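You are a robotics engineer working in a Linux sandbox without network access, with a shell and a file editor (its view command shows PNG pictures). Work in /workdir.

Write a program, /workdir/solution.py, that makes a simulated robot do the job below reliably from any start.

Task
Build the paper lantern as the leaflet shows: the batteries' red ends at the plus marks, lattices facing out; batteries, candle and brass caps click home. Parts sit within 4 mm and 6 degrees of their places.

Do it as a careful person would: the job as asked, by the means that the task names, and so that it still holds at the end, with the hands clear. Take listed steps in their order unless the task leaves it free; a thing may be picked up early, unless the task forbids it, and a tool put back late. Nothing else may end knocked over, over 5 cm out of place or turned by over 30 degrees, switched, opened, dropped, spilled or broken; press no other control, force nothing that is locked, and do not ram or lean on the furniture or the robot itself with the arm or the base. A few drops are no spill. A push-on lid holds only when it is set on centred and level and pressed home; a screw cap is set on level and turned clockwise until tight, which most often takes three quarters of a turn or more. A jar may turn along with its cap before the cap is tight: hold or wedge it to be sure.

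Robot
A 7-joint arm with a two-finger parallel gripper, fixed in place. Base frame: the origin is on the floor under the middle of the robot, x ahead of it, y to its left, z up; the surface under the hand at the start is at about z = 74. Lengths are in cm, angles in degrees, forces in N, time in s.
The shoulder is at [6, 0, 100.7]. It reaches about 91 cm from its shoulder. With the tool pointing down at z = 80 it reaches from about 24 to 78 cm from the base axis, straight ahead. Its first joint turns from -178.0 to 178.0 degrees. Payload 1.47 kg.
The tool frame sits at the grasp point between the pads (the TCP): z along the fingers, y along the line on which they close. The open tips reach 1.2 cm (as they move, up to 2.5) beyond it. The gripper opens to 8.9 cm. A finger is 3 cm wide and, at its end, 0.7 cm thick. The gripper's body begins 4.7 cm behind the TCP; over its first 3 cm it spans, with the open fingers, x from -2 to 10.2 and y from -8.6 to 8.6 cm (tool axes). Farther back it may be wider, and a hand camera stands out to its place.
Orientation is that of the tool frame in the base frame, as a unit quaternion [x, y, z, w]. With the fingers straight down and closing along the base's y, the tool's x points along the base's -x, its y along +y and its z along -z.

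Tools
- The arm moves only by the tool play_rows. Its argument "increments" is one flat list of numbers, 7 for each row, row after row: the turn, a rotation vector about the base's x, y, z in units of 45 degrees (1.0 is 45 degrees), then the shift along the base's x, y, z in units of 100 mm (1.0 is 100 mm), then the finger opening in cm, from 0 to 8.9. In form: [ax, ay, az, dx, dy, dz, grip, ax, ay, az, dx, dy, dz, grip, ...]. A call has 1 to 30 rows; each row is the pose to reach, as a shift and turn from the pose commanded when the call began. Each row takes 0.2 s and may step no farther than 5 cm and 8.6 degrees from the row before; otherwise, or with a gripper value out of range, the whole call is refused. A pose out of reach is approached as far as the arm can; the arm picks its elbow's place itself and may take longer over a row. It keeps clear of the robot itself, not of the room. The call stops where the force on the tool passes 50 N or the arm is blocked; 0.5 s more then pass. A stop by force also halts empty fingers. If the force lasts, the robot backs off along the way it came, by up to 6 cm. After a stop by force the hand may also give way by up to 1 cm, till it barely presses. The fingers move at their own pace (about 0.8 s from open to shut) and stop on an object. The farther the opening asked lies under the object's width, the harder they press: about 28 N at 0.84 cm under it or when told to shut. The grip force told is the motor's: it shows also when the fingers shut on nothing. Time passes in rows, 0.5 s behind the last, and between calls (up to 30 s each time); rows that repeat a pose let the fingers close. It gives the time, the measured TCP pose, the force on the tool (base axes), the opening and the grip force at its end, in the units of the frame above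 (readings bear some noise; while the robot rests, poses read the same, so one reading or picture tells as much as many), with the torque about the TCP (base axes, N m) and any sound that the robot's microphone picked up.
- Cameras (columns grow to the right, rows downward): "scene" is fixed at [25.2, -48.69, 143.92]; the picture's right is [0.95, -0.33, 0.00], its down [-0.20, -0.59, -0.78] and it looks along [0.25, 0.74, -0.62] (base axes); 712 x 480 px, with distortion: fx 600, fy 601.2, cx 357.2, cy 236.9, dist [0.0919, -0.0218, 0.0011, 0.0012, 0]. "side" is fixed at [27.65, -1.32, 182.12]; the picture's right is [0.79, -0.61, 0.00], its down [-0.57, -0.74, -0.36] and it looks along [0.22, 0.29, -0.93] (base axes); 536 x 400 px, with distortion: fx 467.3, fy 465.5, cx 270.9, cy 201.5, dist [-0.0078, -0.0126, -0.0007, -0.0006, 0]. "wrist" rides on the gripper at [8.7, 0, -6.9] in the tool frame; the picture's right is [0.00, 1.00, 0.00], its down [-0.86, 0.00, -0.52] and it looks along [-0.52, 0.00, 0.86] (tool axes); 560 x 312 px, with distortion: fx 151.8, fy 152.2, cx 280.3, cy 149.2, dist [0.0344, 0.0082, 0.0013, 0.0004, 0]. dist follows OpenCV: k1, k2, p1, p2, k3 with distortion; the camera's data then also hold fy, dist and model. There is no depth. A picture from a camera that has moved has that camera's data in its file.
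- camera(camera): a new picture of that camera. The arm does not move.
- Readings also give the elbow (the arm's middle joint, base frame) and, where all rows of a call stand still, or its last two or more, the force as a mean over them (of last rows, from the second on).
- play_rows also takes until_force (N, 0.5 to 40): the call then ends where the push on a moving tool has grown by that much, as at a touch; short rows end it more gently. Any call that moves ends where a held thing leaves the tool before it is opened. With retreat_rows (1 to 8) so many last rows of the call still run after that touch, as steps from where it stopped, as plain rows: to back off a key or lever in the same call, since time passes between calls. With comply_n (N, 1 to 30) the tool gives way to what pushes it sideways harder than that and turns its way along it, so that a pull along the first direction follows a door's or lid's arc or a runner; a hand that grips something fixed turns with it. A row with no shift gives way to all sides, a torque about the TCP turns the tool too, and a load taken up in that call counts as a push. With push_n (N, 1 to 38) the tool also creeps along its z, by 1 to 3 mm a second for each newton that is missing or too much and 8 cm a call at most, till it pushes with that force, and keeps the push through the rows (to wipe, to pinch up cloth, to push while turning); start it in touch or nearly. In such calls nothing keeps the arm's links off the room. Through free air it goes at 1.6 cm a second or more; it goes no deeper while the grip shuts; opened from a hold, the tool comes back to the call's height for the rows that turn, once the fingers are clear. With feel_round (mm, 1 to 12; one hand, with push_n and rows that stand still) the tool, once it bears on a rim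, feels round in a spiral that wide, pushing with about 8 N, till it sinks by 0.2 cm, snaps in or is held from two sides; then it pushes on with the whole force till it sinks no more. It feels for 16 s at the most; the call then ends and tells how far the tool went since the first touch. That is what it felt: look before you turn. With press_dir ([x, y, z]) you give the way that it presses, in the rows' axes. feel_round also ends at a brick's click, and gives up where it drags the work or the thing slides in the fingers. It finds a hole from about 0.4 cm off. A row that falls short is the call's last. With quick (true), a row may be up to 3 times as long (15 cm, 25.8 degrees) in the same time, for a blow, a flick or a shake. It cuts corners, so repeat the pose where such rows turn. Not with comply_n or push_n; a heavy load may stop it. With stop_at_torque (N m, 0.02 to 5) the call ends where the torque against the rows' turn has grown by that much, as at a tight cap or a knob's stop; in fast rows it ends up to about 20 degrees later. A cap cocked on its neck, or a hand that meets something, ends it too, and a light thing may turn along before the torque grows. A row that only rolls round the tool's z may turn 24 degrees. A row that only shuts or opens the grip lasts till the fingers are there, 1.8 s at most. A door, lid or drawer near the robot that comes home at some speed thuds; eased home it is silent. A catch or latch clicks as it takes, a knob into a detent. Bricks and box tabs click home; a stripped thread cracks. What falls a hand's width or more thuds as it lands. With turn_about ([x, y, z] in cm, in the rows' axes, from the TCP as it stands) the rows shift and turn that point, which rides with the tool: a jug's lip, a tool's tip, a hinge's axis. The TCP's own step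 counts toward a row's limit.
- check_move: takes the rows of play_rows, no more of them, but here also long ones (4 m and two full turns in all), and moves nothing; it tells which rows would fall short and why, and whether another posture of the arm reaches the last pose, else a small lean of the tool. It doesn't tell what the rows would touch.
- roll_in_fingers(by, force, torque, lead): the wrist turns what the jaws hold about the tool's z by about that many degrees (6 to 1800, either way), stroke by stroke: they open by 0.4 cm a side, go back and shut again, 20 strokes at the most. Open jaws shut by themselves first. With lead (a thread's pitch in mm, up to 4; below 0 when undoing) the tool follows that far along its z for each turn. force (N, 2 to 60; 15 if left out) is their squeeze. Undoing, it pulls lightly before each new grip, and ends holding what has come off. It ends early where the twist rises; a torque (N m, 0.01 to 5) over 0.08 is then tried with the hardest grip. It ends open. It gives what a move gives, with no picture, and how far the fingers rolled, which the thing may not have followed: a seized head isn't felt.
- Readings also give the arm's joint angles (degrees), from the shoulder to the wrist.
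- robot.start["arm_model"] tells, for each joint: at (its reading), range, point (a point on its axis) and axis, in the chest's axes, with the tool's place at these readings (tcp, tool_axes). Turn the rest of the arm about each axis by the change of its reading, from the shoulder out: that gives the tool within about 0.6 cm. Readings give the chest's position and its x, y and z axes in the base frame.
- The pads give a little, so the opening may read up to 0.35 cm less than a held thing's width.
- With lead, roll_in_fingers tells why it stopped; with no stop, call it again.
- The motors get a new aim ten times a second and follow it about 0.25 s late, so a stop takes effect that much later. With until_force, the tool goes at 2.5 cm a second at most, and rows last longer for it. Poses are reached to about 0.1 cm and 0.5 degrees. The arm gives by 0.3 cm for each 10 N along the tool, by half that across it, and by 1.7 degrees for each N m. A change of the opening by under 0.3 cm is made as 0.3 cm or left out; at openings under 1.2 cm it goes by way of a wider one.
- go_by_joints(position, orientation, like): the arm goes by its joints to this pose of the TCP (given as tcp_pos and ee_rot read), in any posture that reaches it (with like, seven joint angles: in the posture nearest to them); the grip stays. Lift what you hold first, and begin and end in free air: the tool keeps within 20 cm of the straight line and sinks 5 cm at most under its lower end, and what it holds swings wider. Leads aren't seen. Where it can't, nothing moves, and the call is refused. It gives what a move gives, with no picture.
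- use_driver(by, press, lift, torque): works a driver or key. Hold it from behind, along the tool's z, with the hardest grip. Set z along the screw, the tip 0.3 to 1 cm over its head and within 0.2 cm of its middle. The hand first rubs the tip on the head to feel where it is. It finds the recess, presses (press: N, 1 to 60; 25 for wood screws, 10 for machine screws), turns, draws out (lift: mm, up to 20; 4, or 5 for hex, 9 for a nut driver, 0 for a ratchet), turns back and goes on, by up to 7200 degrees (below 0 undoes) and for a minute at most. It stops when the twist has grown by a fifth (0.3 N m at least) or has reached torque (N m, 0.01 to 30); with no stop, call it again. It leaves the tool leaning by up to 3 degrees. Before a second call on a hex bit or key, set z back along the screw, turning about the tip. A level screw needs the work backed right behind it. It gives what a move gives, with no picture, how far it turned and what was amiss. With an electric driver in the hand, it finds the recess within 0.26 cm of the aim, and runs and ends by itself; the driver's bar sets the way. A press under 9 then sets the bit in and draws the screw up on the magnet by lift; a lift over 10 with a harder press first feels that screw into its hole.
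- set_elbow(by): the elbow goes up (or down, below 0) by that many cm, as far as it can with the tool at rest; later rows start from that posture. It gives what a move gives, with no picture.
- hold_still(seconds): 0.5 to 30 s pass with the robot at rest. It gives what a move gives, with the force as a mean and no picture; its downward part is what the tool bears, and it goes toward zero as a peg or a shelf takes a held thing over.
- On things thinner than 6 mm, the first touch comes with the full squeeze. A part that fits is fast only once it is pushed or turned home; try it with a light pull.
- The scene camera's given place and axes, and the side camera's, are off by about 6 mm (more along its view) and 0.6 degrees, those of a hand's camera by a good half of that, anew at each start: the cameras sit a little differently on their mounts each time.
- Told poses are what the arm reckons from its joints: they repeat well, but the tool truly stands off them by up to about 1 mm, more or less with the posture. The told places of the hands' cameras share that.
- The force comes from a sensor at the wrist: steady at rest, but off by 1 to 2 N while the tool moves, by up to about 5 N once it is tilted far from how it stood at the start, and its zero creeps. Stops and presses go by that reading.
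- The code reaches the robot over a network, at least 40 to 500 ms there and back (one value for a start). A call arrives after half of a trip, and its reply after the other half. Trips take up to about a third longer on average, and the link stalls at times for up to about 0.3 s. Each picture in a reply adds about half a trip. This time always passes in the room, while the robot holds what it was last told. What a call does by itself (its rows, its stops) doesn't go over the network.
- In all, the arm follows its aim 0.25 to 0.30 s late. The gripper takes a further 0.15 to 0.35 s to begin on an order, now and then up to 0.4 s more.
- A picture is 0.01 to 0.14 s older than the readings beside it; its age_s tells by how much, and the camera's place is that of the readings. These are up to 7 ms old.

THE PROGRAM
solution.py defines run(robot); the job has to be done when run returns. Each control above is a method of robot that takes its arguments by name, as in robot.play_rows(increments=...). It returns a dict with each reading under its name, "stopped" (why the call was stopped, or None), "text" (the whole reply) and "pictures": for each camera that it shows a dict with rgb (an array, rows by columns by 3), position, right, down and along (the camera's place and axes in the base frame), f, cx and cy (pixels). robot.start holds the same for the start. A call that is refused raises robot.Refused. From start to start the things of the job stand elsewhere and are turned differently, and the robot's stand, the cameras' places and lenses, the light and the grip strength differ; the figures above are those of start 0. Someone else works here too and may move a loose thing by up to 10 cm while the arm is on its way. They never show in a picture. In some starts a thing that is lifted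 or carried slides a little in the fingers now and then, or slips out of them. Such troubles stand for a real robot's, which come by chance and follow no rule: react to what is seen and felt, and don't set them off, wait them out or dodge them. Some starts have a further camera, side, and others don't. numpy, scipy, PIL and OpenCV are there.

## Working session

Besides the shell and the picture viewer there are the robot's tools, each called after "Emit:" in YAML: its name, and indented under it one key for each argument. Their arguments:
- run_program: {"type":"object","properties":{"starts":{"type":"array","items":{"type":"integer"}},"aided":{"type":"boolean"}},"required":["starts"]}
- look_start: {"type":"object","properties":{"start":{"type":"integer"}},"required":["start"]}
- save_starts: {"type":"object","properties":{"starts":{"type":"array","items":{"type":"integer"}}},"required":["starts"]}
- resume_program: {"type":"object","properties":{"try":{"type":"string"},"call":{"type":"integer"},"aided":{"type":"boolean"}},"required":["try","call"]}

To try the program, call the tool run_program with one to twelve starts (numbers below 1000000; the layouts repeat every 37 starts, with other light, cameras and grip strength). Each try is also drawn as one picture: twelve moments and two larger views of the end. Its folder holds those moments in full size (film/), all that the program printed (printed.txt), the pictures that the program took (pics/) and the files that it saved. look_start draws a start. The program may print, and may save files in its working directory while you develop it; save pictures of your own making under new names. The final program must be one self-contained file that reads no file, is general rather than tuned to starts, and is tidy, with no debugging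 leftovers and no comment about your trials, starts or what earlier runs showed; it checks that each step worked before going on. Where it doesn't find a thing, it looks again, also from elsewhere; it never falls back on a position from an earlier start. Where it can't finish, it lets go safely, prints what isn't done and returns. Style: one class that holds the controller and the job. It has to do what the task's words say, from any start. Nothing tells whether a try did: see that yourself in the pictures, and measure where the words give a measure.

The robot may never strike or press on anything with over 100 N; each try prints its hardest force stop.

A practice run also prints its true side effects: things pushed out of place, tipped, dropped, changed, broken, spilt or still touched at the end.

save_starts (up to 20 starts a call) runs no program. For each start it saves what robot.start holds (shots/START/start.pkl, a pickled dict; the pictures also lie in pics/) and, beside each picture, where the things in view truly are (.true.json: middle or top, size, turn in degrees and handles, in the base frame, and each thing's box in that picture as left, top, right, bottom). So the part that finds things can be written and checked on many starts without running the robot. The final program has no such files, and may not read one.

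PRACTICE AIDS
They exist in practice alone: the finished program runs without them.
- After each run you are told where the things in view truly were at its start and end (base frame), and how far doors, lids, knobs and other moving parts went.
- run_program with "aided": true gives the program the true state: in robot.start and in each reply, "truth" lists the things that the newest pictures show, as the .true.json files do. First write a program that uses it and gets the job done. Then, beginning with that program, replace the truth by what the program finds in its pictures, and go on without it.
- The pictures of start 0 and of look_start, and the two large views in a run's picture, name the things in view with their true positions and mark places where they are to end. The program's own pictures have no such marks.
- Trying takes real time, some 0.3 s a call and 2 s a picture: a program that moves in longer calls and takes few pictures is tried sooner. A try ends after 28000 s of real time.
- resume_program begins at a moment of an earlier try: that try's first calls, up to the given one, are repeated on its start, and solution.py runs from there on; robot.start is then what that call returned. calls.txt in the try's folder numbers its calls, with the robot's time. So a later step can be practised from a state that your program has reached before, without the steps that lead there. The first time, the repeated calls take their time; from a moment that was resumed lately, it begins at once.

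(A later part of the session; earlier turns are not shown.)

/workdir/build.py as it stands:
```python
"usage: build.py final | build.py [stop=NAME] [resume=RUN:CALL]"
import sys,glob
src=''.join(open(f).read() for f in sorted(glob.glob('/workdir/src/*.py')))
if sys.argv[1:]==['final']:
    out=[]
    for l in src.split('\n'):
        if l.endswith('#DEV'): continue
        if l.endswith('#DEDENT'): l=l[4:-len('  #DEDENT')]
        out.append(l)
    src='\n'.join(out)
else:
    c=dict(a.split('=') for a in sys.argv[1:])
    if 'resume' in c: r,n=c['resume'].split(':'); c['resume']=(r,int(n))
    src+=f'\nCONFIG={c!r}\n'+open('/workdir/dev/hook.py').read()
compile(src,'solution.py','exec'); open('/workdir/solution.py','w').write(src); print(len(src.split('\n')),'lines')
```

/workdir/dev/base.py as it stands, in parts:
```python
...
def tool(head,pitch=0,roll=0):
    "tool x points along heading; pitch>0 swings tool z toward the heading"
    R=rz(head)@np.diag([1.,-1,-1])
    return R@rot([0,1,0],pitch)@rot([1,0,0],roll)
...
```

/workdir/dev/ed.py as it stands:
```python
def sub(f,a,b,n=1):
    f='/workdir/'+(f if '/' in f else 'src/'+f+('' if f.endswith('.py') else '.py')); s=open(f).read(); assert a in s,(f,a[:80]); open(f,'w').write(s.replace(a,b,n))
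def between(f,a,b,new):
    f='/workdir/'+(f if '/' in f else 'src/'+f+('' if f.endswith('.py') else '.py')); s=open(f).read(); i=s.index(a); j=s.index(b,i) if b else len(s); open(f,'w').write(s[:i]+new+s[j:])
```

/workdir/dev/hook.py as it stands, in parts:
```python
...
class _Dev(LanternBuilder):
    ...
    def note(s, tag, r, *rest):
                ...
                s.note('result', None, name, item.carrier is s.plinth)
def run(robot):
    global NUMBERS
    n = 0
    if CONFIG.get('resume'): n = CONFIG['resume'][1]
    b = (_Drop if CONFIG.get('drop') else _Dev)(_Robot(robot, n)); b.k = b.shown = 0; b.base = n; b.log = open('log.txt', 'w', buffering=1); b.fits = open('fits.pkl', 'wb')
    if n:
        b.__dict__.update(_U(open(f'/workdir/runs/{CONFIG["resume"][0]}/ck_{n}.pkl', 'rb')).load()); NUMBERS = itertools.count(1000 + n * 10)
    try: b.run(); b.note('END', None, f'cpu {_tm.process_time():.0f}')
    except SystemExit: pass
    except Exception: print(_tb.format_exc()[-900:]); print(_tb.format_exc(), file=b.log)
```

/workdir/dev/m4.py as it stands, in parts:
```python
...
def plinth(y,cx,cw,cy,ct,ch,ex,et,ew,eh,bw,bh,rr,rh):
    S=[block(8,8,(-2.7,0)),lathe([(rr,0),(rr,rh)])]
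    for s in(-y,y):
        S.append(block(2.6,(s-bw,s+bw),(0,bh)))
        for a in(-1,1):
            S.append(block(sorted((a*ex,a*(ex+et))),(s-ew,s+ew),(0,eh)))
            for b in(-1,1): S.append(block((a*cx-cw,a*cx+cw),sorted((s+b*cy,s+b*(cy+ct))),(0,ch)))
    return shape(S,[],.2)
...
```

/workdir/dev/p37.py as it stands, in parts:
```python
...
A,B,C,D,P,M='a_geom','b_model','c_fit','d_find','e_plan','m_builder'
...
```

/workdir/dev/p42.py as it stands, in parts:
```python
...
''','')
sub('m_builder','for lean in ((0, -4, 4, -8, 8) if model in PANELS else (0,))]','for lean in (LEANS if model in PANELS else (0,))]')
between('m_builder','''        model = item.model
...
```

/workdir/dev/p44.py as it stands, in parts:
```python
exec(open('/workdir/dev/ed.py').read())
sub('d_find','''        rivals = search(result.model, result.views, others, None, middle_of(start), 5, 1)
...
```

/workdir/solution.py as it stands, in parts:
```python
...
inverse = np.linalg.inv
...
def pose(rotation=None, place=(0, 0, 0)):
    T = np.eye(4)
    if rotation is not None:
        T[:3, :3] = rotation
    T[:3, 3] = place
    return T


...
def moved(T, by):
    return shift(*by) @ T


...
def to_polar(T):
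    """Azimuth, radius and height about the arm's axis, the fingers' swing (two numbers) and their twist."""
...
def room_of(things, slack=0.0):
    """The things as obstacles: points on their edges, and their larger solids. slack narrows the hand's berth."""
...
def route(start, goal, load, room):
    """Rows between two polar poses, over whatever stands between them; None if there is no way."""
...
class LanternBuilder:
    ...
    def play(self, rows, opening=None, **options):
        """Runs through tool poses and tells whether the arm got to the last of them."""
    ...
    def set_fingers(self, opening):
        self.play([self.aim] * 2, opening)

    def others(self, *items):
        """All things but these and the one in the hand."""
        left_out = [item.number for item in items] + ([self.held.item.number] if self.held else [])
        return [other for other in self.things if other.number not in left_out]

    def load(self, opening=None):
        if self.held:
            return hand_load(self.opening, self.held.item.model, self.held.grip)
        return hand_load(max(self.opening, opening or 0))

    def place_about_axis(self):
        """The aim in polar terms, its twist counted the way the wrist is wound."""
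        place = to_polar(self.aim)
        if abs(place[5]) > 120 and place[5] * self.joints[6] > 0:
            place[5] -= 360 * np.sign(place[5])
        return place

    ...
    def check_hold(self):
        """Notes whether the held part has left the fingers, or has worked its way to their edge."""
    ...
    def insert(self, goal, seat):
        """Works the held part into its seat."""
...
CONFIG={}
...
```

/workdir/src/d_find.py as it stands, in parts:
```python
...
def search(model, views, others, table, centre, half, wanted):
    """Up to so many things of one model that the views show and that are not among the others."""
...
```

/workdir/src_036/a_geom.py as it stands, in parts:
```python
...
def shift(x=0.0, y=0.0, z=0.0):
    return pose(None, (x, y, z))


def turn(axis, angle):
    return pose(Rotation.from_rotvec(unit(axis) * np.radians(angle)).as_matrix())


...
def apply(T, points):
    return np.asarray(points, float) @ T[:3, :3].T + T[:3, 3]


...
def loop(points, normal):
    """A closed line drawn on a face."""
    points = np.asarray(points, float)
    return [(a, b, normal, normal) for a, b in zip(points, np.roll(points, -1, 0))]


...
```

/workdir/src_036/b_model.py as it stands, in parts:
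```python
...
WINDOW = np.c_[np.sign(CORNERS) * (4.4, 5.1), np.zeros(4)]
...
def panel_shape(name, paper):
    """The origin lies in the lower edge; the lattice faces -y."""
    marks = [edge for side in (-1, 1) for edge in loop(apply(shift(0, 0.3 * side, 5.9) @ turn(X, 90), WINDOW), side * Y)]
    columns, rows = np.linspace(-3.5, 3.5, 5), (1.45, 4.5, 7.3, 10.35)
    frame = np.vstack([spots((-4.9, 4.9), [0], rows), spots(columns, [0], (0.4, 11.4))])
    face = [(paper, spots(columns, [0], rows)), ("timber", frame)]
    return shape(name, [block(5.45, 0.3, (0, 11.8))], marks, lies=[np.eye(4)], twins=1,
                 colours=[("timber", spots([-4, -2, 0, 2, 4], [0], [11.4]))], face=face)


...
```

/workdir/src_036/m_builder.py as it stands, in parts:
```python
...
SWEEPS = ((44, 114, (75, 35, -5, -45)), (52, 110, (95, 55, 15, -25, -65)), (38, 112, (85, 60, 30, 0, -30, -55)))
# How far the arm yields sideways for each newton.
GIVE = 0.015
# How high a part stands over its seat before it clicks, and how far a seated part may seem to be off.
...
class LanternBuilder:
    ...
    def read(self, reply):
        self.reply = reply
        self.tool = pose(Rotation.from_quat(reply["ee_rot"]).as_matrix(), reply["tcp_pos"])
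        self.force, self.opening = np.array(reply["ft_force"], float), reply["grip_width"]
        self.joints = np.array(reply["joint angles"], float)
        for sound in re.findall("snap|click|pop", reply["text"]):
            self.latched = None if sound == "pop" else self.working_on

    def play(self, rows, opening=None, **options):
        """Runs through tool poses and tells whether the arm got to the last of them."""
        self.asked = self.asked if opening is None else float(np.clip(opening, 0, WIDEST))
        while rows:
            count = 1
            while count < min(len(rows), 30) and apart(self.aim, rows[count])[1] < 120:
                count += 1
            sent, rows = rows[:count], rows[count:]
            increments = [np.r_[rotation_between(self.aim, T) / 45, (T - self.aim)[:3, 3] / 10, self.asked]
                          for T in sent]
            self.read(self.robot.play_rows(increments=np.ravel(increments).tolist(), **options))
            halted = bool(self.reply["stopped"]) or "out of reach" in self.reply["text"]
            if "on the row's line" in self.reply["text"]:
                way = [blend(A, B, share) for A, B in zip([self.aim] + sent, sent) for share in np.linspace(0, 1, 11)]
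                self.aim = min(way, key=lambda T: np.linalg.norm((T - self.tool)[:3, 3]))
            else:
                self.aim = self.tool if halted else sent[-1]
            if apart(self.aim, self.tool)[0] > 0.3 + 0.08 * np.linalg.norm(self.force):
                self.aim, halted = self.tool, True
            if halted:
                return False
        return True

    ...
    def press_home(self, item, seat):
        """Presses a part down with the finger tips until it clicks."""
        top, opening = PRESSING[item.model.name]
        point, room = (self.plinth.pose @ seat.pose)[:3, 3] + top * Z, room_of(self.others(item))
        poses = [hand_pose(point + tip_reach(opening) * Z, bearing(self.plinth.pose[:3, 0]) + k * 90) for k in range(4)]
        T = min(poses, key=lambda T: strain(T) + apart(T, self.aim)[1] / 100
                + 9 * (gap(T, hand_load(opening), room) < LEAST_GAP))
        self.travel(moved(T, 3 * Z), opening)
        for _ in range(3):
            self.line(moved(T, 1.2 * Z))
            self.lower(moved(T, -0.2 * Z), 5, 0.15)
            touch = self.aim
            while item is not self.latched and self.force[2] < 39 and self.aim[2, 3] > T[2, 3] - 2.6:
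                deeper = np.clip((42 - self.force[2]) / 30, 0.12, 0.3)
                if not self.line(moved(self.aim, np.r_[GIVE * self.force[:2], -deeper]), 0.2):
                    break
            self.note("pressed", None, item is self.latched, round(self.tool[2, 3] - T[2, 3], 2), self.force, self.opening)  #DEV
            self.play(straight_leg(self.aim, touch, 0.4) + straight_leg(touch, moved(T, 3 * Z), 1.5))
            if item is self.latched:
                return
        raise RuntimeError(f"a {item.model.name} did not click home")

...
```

```bash
cd /workdir; grep -n -i "passed\|50 N\|blocked" runs/036_start93/calls.log | cut -c1-420 | head; n=$(grep -i "50 N\|blocked" runs/036_start93/calls.log | head -1 | cut -d' ' -f1); awk -v n=$n '$1>=n-25 && $1<=n+25' runs/036_start93/log.txt | cut -c1-170 | head -30; echo; awk '$1>=545 && $1<=625' runs/036_start104/log.txt | cut -c1-150 | head -40
```

```text
408:408 778.8 play_rows 2r g1.1  [42.8, 14.21, 77.41] F [-0.5, 1.9, -0.4] T [-0.27, -0.09, -0.04] w 2.0 21.9 [-3, 7, 22, 149, 29, 19, 35] mean force: [-1.47, 0.92, 1.36] | stops so far: 1, the hardest at 50 N | stopped in row 1: the force on the tool passed its limit at 50 N (the readings are from after the stop); the commanded pose is now the measured one
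409:409 780.4 play_rows 5r g1.1  [42.75, 14.15, 81.11] F [-1.3, 1.9, -0.7] T [-0.25, -0.2, -0.06] w 2.0 22.0 [-3, -1, 21, 149, 28, 27, 38] stops so far: 1, the hardest at 50 N
411:411 787.4 play_rows 29r g1.1  [48.85, 47.5, 80.39] F [1.3, 2.1, -0.5] T [-0.3, 0.15, -0.13] w 2.0 21.4 [34, 50, 31, 78, -47, 68, 18] stops so far: 1, the hardest at 50 N
413:413 789.5 play_rows 6r g1.1  [48.88, 47.48, 80.42] F [1.3, 2.6, -0.5] T [-0.38, 0.16, -0.16] w 2.0 21.8 [34, 50, 30, 78, -47, 68, 18] stops so far: 1, the hardest at 50 N
414:414 791.2 play_rows 5r g1.1 {'until_force': 4} [48.89, 47.49, 78.08] F [0.9, 2.7, 0.2] T [-0.37, 0.13, -0.14] w 2.0 21.8 [34, 52, 29, 78, -48, 66, 18] stops so far: 1, the hardest at 50 N
415:415 795.4 play_rows 22r g1.1 {'until_force': 3} [48.88, 47.52, 76.99] F [1.2, 2.5, 0.5] T [-0.39, 0.17, -0.16] w 2.0 22.0 [35, 53, 29, 78, -48, 65, 19] stops so far: 1, the hardest at 50 N | stopped in row 18: the force on the tool changed by as much as was asked; the commanded pose now lies on the row's line, as far along as the tool got
416:416 796.8 play_rows 2r g3.0  [48.88, 47.53, 77.07] F [1.8, 2.8, 2.2] T [-0.29, 0.11, -0.16] w 2.95 0.1 [35, 53, 29, 78, -48, 65, 19] mean force: [1.64, 2.35, 1.69] | stops so far: 1, the hardest at 50 N
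417:417 798.5 play_rows 5r g3.0  [48.88, 47.48, 82.0] F [1.5, 2.5, -0.2] T [-0.36, 0.2, -0.17] w 2.95 0.1 [34, 48, 30, 77, -45, 69, 16] stops so far: 1, the hardest at 50 N
418:418 800.1 play_rows 5r g3.0  [49.27, 47.08, 85.99] F [0.3, 1.4, -0.6] T [-0.21, 0.03, -0.01] w 2.95 0.1 [22, 45, 38, 78, -28, 66, 15] stops so far: 1, the hardest at 50 N
420:420 802.5 play_rows 8r g3.0  [51.1, 39.6, 84.41] F [-0.5, 1.5, -1.0] T [-0.22, -0.05, 0.06] w 2.95 0.0 [18, 47, 31, 74, -13, 76, 44] stops so far: 1, the hardest at 50 N
383 744s plinth #120 plinth s0.61 c0.58 n3534 at[37.05 36.13 75.98] err[ 0.05 -0.07 -0.02] yaw0 t0 1 [-0.03  0.02  0.01] 0.0
383 744s check #121 red panel s0.85 c1.00 n187 at[41.55 40.14 82.66] err[ 0.05 -0.06 -0.04] yaw0 t0 0.1 [ 0.05 -0.02 -0.04] [0.85 0.82 0.83 0.85 0.28 0.14]
383 744s --- lower rails cpu 72
387 750s locate #122 rail s0.83 c1.00 n1000 at[58.6 25.4 75.4] err[ 0.1 -0.1  0. ] yaw0 t180  new 0.86 alone 0.85 0.0 up -1.00 [ 0.1  -0.17  0.  ]
391 755s locate #123 rail s0.78 c0.98 n1098 at[55.35 21.57 75.41] err[ 0.05 -0.13  0.01] yaw0 t180  new 0.79 alone 0.82 0.2 up -1.00 [ 0.08 -0.07  0.  ]
395 760s locate #124 rail s0.83 c0.99 n1062 at[52.07 17.75 75.41] err[-0.03 -0.05  0.01] yaw0 t0  new 0.86 alone 0.86 0.1 up 1.00 [0.07 0.02 0.01]
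399 764s locate #125 rail s0.70 c0.98 n1158 at[43.8  13.96 75.07] err[ 0.1  -0.04 -0.03] yaw1 t41  new 0.72 alone 0.75 0.1 up 0.74 [-0.07 -0.02  0.26]
403 770s locate #126 rail s0.67 c1.00 n1165 at[43.69 13.97 75.08] err[-0.01 -0.03 -0.02] yaw1 t41  new 0.64 alone 0.68 0.1 up 0.71 [-0.11  0.01  0.01]
403 770s plan rail None cost 6.0 open 4.1 gap 0.11 tilt 15/20 [  0.82  -1.14   1.9    3.03 166.46  46.16]
405 773s locate #127 rail s0.67 c0.98 n1876 at[43.72 13.97 75.1 ] err[ 0.02 -0.03  0.  ] yaw1 t41  new 0.68 alone 0.70 0.3 up 0.74 [0.03 0.   0.02]
410 780s hold #128 rail s0.30 c0.84 n739 at[43.76 13.93 78.81] err[ 0.26  0.13 -0.99] yaw-1 t13 [ 0.01  0.   -0.02] | alt 0.31 n745 [-0.01 -0.12 -1.2 ] 2.0
412 787s hold #129 rail s0.31 c0.99 n737 at[50.01 47.95 78.19] err[ 0.41 -0.15 -1.01] yaw3 t21 [-0.   -0.    0.09] | alt 0.31 n737 [-0.01 -0.05 -0.5 ] 2.0
417 798s --- lower rails cpu 79
421 802s locate #130 rail s0.69 c1.00 n1139 at[49.89 47.82 74.59] err[-0.01 -0.08 -0.01] yaw-0 t0  new 0.79 alone 0.80 0.1 up 1.00 [-0.11 -0.18 -0.01]
425 809s locate #131 rail s0.71 c1.00 n1215 at[52.31 18.31 75.42] err[ 0.11 -0.09  0.02] yaw0 t0  new 0.64 alone 0.72 0.5 up 1.00 [0.24 0.56 0.02]
425 809s plan rail ('lower rails', 1) cost 0.7 open 3.8 gap 0.60 tilt 0/0 [  0.     0.     2.15   0.   180.     0.  ]
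426 815s resync 0.14 0.3
428 816s locate #132 rail s0.75 c1.00 n1742 at[52.28 18.32 75.42] err[ 0.08 -0.08  0.02] yaw1 t0  new 0.87 alone 0.88 0.1 up 1.00 [-0.03  0.02 -0.01]
433 823s hold #133 rail s0.79 c0.98 n533 at[52.29 18.43 79.1 ] err[ 0.09 -0.07  0.  ] yaw-1 t0 [-0.01  0.02 -0.13] | alt 0.79 n533 [-0.01  0.03 -0.15] 2.0

547 1105s plinth #171 plinth s0.63 c0.62 n1872 at[43.45 46.73 75.97] err[ 0.05 -0.07 -0.03] yaw-0 t0 1 [-0.03 -0.02 -0.  ] -0.1
547 1105s check #172 cap s0.79 c1.00 n50 at[50.81 51.13 91.09] 0.1 [ 0.07  0.06 -0.01] [0.79 0.48 0.46 0.71 0.7  0.48]
556 1118s pressed False 0.07 [-0.8 -0.8 22.4] 0.0
564 1130s pressed False 0.1 [-0.7 -0.8 18.4] 0.0
573 1142s pressed False 0.09 [-0.9 -0.7 21.2] 0.0
574 1144s MISHAP a cap did not click home
574 1144s TROUBLE a cap did not click home
574 1144s --- brass caps cpu 78
578 1148s locate #173 cap s0.73 c1.00 n142 at[50.77 51.07 91.15]  new 0.80 alone 0.83 0.1 up 1.00 [-0.04 -0.06  0.06]
586 1161s pressed False 0.09 [-0.7 -1.1 17.7] 0.0
595 1173s pressed False 0.09 [-0.6 -0.8 21.5] 0.0
602 1183s pressed False 0.1 [-0.5 -0.4 15.1] 0.0
603 1185s TROUBLE a cap did not click home
603 1185s --- brass caps cpu 79
604 1186s resync 0.15 0.6
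608 1190s locate #174 cap s0.69 c1.00 n141 at[50.71 51.1  91.08]  new 0.74 alone 0.78 0.2 up 1.00 [-0.06  0.04 -0.06]
617 1205s pressed False 0.11 [-0.8 -0.7 18.8] 0.0
```

```bash
cd /workdir && sed -n '404,407p' runs/036_start93/calls.log | cut -c1-260; echo; sed -n '548,573p' runs/036_start104/calls.log | cut -c1-230;  awk '$1>=617 && $1<=635' runs/036_start104/log.txt | cut -c1-150; grep -h "pressed" runs/036_*/log.txt | awk '{print $4}' | sort | uniq -c
```

```text
404 773.0 play_rows 7r g4.1  [42.57, 13.24, 80.84] F [-0.5, 1.6, 0.1] T [-0.24, -0.08, -0.04] w 4.08 0.1 [-4, -1, 21, 151, 33, 26, 32] 
405 None camera  {'camera': 'wrist'} None F None T None w None None [] 
406 774.6 play_rows 1r g4.1  [42.72, 13.36, 80.87] F [-0.5, 1.4, -0.4] T [-0.18, -0.09, -0.03] w 4.08 0.1 [-4, -1, 21, 150, 28, 27, 36] 
407 777.6 play_rows 12r g4.1 {'until_force': 5} [42.87, 14.24, 77.28] F [-0.6, 1.8, -0.4] T [-0.25, -0.11, -0.04] w 4.08 0.0 [-3, 7, 22, 149, 29, 19, 35] 

548 1107.7 play_rows 6r g0.0  [50.75, 51.14, 97.22] F [-0.2, 0.2, -0.3] T [-0.03, -0.03, 0.01] w 0.0 21.1 [44, 50, 13, 43, -10, 88, -24] 
549 1108.8 play_rows 1r g0.0  [50.74, 51.06, 95.39] F [-0.2, 0.3, 0.0] T [-0.06, -0.03, 0.0] w 0.0 21.4 [43, 49, 13, 48, -9, 84, -24] 
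550 1111.6 play_rows 10r g0.0 {'until_force': 5} [50.8, 51.14, 94.34] F [-0.1, 0.2, 3.7] T [-0.07, 0.02, 0.02] w 0.0 22.1 [42, 48, 13, 51, -10, 81, -23] 
551 1112.7 play_rows 2r g0.0  [50.82, 51.19, 94.34] F [-0.5, -0.3, 6.5] T [-0.04, -0.03, 0.02] w 0.0 21.7 [42, 48, 13, 51, -10, 81, -23] 
552 1113.9 play_rows 2r g0.0  [50.84, 51.2, 94.35] F [-0.7, -0.6, 9.7] T [-0.03, -0.05, 0.02] w 0.0 21.6 [42, 48, 13, 52, -10, 80, -23] 
553 1115.0 play_rows 2r g0.0  [50.86, 51.19, 94.34] F [-0.8, -0.4, 12.9] T [-0.07, -0.03, 0.02] w 0.0 22.5 [42, 47, 13, 53, -10, 80, -23] 
554 1116.2 play_rows 2r g0.0  [50.88, 51.23, 94.33] F [-0.7, -0.8, 16.0] T [-0.04, -0.05, 0.01] w 0.0 22.0 [42, 47, 13, 53, -10, 79, -23] 
555 1117.4 play_rows 2r g0.0  [50.89, 51.28, 94.33] F [-0.7, -0.6, 19.3] T [-0.09, -0.06, 0.02] w 0.0 22.3 [42, 47, 13, 53, -10, 79, -23] 
556 1118.5 play_rows 2r g0.0  [50.93, 51.26, 94.3] F [-0.8, -0.8, 22.4] T [-0.05, -0.03, 0.02] w 0.0 22.3 [42, 47, 13, 54, -10, 78, -23] 
557 1120.1 play_rows 4r g0.0  [50.5, 50.84, 95.04] F [-0.2, 0.3, -0.7] T [-0.06, 0.0, 0.01] w 0.0 21.5 [43, 50, 13, 46, -10, 86, -24] 
558 1121.0 play_rows 1r g0.0  [50.74, 51.04, 95.46] F [0.4, 0.4, -0.7] T [-0.06, 0.06, 0.01] w 0.0 20.8 [43, 50, 13, 46, -10, 85, -24] 
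559 1123.8 play_rows 10r g0.0 {'until_force': 5} [50.79, 51.16, 94.36] F [-0.2, -0.2, 2.8] T [0.0, 0.01, 0.01] w 0.0 21.5 [43, 49, 13, 49, -10, 82, -23] 
560 1125.0 play_rows 2r g0.0  [50.78, 51.18, 94.35] F [-0.3, -0.2, 6.1] T [-0.02, -0.01, 0.0] w 0.0 21.9 [43, 49, 13, 50, -10, 82, -23] 
561 1126.1 play_rows 2r g0.0  [50.81, 51.17, 94.35] F [-0.2, -0.2, 9.2] T [-0.01, 0.08, 0.01] w 0.0 21.7 [43, 48, 13, 51, -10, 82, -23] 
562 1127.3 play_rows 2r g0.0  [50.87, 51.19, 94.34] F [-0.6, -0.1, 12.7] T [-0.03, 0.07, 0.02] w 0.0 22.0 [43, 48, 13, 51, -10, 81, -23] 
563 1128.5 play_rows 2r g0.0  [50.9, 51.24, 94.34] F [-0.8, -0.4, 15.7] T [-0.06, 0.07, 0.01] w 0.0 22.1 [43, 48, 13, 51, -10, 81, -23] 
564 1129.6 play_rows 2r g0.0  [50.92, 51.25, 94.33] F [-0.7, -0.8, 18.4] T [-0.02, 0.1, 0.01] w 0.0 22.0 [42, 48, 13, 52, -10, 80, -23] 
565 1131.3 play_rows 4r g0.0  [50.55, 50.92, 95.5] F [0.1, 0.1, 0.3] T [-0.02, 0.02, 0.01] w 0.0 20.9 [43, 50, 13, 47, -10, 86, -23] 
566 1132.3 play_rows 1r g0.0  [50.74, 51.08, 95.46] F [-0.1, 0.0, -0.3] T [-0.01, -0.01, 0.01] w 0.0 21.3 [43, 49, 13, 47, -10, 84, -23] 
567 1135.0 play_rows 10r g0.0 {'until_force': 5} [50.74, 51.1, 94.34] F [-0.2, 0.2, 3.7] T [-0.05, 0.01, 0.01] w 0.0 21.6 [43, 49, 13, 50, -10, 82, -23] 
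568 1136.2 play_rows 2r g0.0  [50.79, 51.15, 94.34] F [-0.2, -0.4, 6.8] T [0.0, 0.06, 0.01] w 0.0 21.9 [43, 49, 13, 50, -10, 82, -23] 
569 1137.4 play_rows 2r g0.0  [50.78, 51.15, 94.33] F [-0.3, -0.4, 9.8] T [-0.03, 0.04, 0.01] w 0.0 22.1 [42, 48, 13, 51, -10, 81, -23] 
570 1138.5 play_rows 2r g0.0  [50.87, 51.17, 94.33] F [-0.8, -0.3, 13.1] T [-0.02, 0.07, 0.01] w 0.0 22.0 [42, 48, 13, 52, -10, 81, -23] 
571 1139.7 play_rows 2r g0.0  [50.86, 51.18, 94.32] F [-0.7, -0.3, 16.2] T [-0.04, 0.06, 0.01] w 0.0 22.4 [42, 48, 13, 52, -10, 80, -23] 
572 1140.8 play_rows 2r g0.0  [50.9, 51.22, 94.31] F [-0.7, -0.7, 19.1] T [-0.04, 0.09, 0.01] w 0.0 21.8 [42, 48, 13, 52, -10, 80, -23] 
573 1142.0 play_rows 2r g0.0  [50.93, 51.28, 94.32] F [-0.9, -0.7, 21.2] T [-0.06, 0.06, 0.01] w 0.0 21.5 [42, 48, 13, 52, -10, 80, -23] 
617 1205s pressed False 0.11 [-0.8 -0.7 18.8] 0.0
629 1221s pressed True -0.01 [-1.1 -1.3 28.2] 0.0
630 1222s --- roof cpu 80
634 1229s locate #175 roof s0.85 c1.00 n979 at[19.19 53.97 77.09] err[ 0.09 -0.03 -0.01] yaw-1 t0  new 0.84 alone 0.84 0.1 up 1.00 [-0.01  0.05 -0.03]
634 1229s plan roof ('roof', 0) cost 0.8 open 3.6 gap 0.60 tilt 0/0 [  0.     0.     5.   155.88 -90.     0.  ]
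      7 False
     83 True
```

```bash
cd /workdir && cat > dev/p45.py <<'EOF'
exec(open('/workdir/dev/ed.py').read())
sub('m_builder','0.3 + 0.08 * np.linalg.norm(self.force)','0.3 + MOST_GIVE * np.linalg.norm(self.force)')
sub('m_builder','''# How far the arm yields sideways for each newton.
GIVE = 0.015''','''# How far the arm yields for each newton: sideways, and at the most when it presses down with a long reach.
GIVE, MOST_GIVE = 0.015, 0.14''')
sub('m_builder','self.force[2] < 39 and self.aim[2, 3] > T[2, 3] - 2.6:','self.force[2] < 39 and self.tool[2, 3] > T[2, 3] - 0.9:')
sub('b_model','''    marks = [edge for side in (-1, 1) for edge in loop(apply(shift(0, 0.3 * side, 5.9) @ turn(X, 90), WINDOW), side * Y)]
''','''    window = apply(shift(z=5.9) @ turn(X, 90), WINDOW)
    marks = loop(window - 0.3 * Y, -Y) + loop(window + 0.3 * Y, Y)
''')
EOF
python dev/p45.py; python - <<'EOF'
import glob,re,numpy as np
# distribution of press depth, force at the click, and give per newton
rows=[]
for f in glob.glob('/workdir/runs/03[136]_*/log.txt'):
    last=None
    for l in open(f):
        if ' plan ' in l: last=l.split()[3]
        m=re.search(r'pressed (\w+) (\S+) \[\s*(\S+)\s+(\S+)\s+(\S+?)\s*\]',l)
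        if m: rows.append((last,m[1]=='True',float(m[2]),float(m[5]),f.split('/')[-2]))
for k in ('battery','candle','cap'):
    r=[x for x in rows if x[0]==k]; ok=[x for x in r if x[1]]
    print(k,len(ok),'depth',np.percentile([x[2] for x in ok],[0,5,50,95,100]),'F',np.percentile([x[3] for x in ok],[0,50,95,100]),'fails',[(x[2],x[3],x[4][-9:]) for x in r if not x[1]][:14])
EOF
```

```text
battery 65 depth [-0.12  -0.088 -0.02   0.07   0.12 ] F [ 4.7   7.5  10.52 12.1 ] fails [(-1.11, 34.2, '1_start75'), (-1.1, 32.6, '1_start75'), (-1.08, 33.5, '1_start75')]
candle 36 depth [-0.08   -0.0225  0.06    0.1025  0.13  ] F [16.8  23.65 31.9  33.2 ] fails []
cap 123 depth [-0.06  -0.019  0.03   0.08   0.12 ] F [11.8  21.2  27.98 29.4 ] fails [(0.07, 22.4, '_start104'), (0.1, 18.4, '_start104'), (0.09, 21.2, '_start104'), (0.09, 17.7, '_start104'), (0.09, 21.5, '_start104'), (0.1, 15.1, '_start104'), (0.11, 18.8, '_start104'), (0.15, 8.0, '1_start67'), (0.07, 22.0, '1_start67')]
```

```bash
cd /workdir && sed -i 's/GIVE, MOST_GIVE = 0.015, 0.14/GIVE, MOST_GIVE = 0.015, 0.12/' src/m_builder.py && grep -hE "TROUBLE|MISHAP|SHORT|MAKING" runs/03[136]_*/log.txt | cut -d' ' -f3- | sed 's/[0-9.]\+//g' | cut -c1-70 | sort | uniq -c | sort -rn | head -30; python dev/tr.py 036_start96 2>/dev/null | head -30
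```

```text
     16 TROUBLE there is no way to take a red panel
      8 TROUBLE there is no way to take a rail
      8 TROUBLE a cap slipped out of the fingers
      7 TROUBLE a red panel was not found again
      6 TROUBLE the fingers met something at a battery
      6 MISHAP a cap slipped out of the fingers
      4 MISHAP a red panel has slid in the fingers
      4 MISHAP a cream panel has slid in the fingers
      3 TROUBLE the fingers did not get hold of a cap
      3 TROUBLE a red panel slipped out of the fingers
      3 TROUBLE a post slipped out of the fingers
      3 TROUBLE a battery slipped out of the fingers
      3 MISHAP a red panel slipped out of the fingers
      3 MISHAP a battery slipped out of the fingers
      2 TROUBLE a cap did not click home
      2 MISHAP a post slipped out of the fingers
      1 TROUBLE the fingers met something at a cap
      1 TROUBLE the arm did not get where it was sent
      1 TROUBLE a candle slipped out of the fingers
      1 TROUBLE a battery did not click home
      1 SHORT None [ ] [       -    ]
      1 SHORT None [ ] [         -    ]
      1 MISHAP a cap did not click home
      1 MISHAP a battery did not click home
      1 MAKING ROOM battery post
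036_start96 113 a battery slipped out of the fingers; 709 END cpu 112
```

```bash
cd /workdir && python - <<'EOF'
import glob,re,numpy as np,json
for d in sorted(glob.glob('/workdir/runs/02[5-9]_*')+glob.glob('/workdir/runs/03[0-36]_*')):
    try: L=open(d+'/log.txt').read().split('\n'); C={int(l.split()[0]):l for l in open(d+'/calls.log')}
    except Exception: continue
    seen=set(); pl=None
    for i,l in enumerate(L):
        m=re.search(r'(plinth|calibrated) #\d+ \w+ .*? at\[\s*(\S+)\s+(\S+)',l)
        if m: pl=np.array([float(m[2]),float(m[3])])
        if 'slipped out' in l and l.split()[0] not in seen:
            n=int(l.split()[0]); seen.add(l.split()[0]); 
            p=np.array(json.loads(re.search(r'\[[^\]]*\]',C[n].split('}')[-1])[0]))
            k=max(j for j in C if j<n and re.search(r' 2r g',C[j]) and 'mean force' in C[j]); q=np.array(json.loads(re.search(r'\[[^\]]*\]',C[k])[0]))
            print(d[-11:].replace('_start','.')[-7:],l.split()[4],f'dt{float(C[n].split()[1])-float(C[k].split()[1]):.0f} z{p[2]:.0f} from{np.linalg.norm((p-q)[:2]):.0f} toPl{np.linalg.norm(p[:2]-pl):.0f}',end=' | ')
EOF
```

```text
025.23 post dt4 z92 from6 toPl32 | 025.23 cream dt8 z103 from30 toPl14 | 025.26 battery dt4 z86 from7 toPl38 | 025.32 battery dt2 z81 from0 toPl45 | 025.32 cap dt6 z93 from0 toPl36 | 025.32 cap dt2 z81 from0 toPl28 | 025.32 cap dt2 z81 from0 toPl28 | 025.35 post dt5 z94 from33 toPl11 | 025.36 post dt5 z95 from33 toPl9 | 026.33 post dt6 z95 from20 toPl13 | 029.66 cap dt1 z80 from0 toPl53 | 029.70 post dt6 z92 from12 toPl15 | 029.70 post dt2 z91 from0 toPl18 | 031.72 post dt5 z104 from20 toPl19 | 031.75 cap dt4 z94 from10 toPl38 | 031.79 battery dt9 z86 from11 toPl4 | 033.63 red dt5 z103 from17 toPl9 | 033.83 red dt4 z99 from0 toPl21 | 033.84 candle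 dt2 z82 from0 toPl41 | 033.86 red dt4 z101 from0 toPl18 | 033.87 cap dt4 z81 from7 toPl45 | 033.88 cap dt5 z94 from20 toPl14 | 033.90 cap dt4 z93 from0 toPl44 | 033.91 post dt2 z92 from0 toPl32 | 036.93 post dt4 z92 from11 toPl13 | 036.93 cap dt3 z92 from0 toPl39 | 036.96 battery dt4 z96 from0 toPl51 | 036.98 battery dt7 z96 from44 toPl4 | 036.98 cap dt2 z81 from0 toPl40 | 036.98 cap dt5 z91 from6 toPl44 | 036.98 cap dt2 z81 from0 toPl39 | 
```

```bash
cd /workdir && python - <<'EOF'
exec(open('/workdir/dev/ed.py').read())
sub('dev/hook.py','def run(robot):','''class _DropAny(_Dev):
    "practice: lets parts other than panels fall on their way"
    def mount(s, plan):
        item = s.held.item
        if not hasattr(s, 'rng'): s.rng = np.random.default_rng(int(abs(s.plinth.pose[0, 3]) * 1000))
        if s.rng.random() < dict(battery=.25, candle=.4, post=.2, rail=.25, cap=.15, roof=.6).get(item.model.name, 0) * (getattr(item, 'drops', 0) < 1):
            item.drops = 1; item.haunts.insert(0, (s.plinth.pose @ plan.seat.pose, None))
            goal = moved(s.plinth.pose @ plan.goal @ inverse(s.held.grip), plan.rise * Z)
            rows = route(s.place_about_axis(), to_polar(goal), s.load(), room_of(s.others()))
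            k = int(s.rng.integers(len(rows) - 1)); s.play(rows[:k + 1]); s.set_fingers(s.opening + 1.5); s.note('dropping', None, item.model.name, k, len(rows), s.tool[:3, 3], round(np.linalg.norm((s.tool - s.plinth.pose)[:2, 3])))
            s.reply['text'] += 'left the tool'; s.shown = 9; s.check_hold()
        return _Dev.mount(s, plan)
def run(robot):''')
sub('dev/hook.py',"(_Drop if CONFIG.get('drop') else _Dev)","{1: _Drop, 2: _DropAny}.get(int(CONFIG.get('drop', 0)), _Dev)")
EOF
python build.py drop=2 && grep -n "^CONFIG" solution.py
```

```text
2457 lines
2333:CONFIG={'drop': '2'}
```

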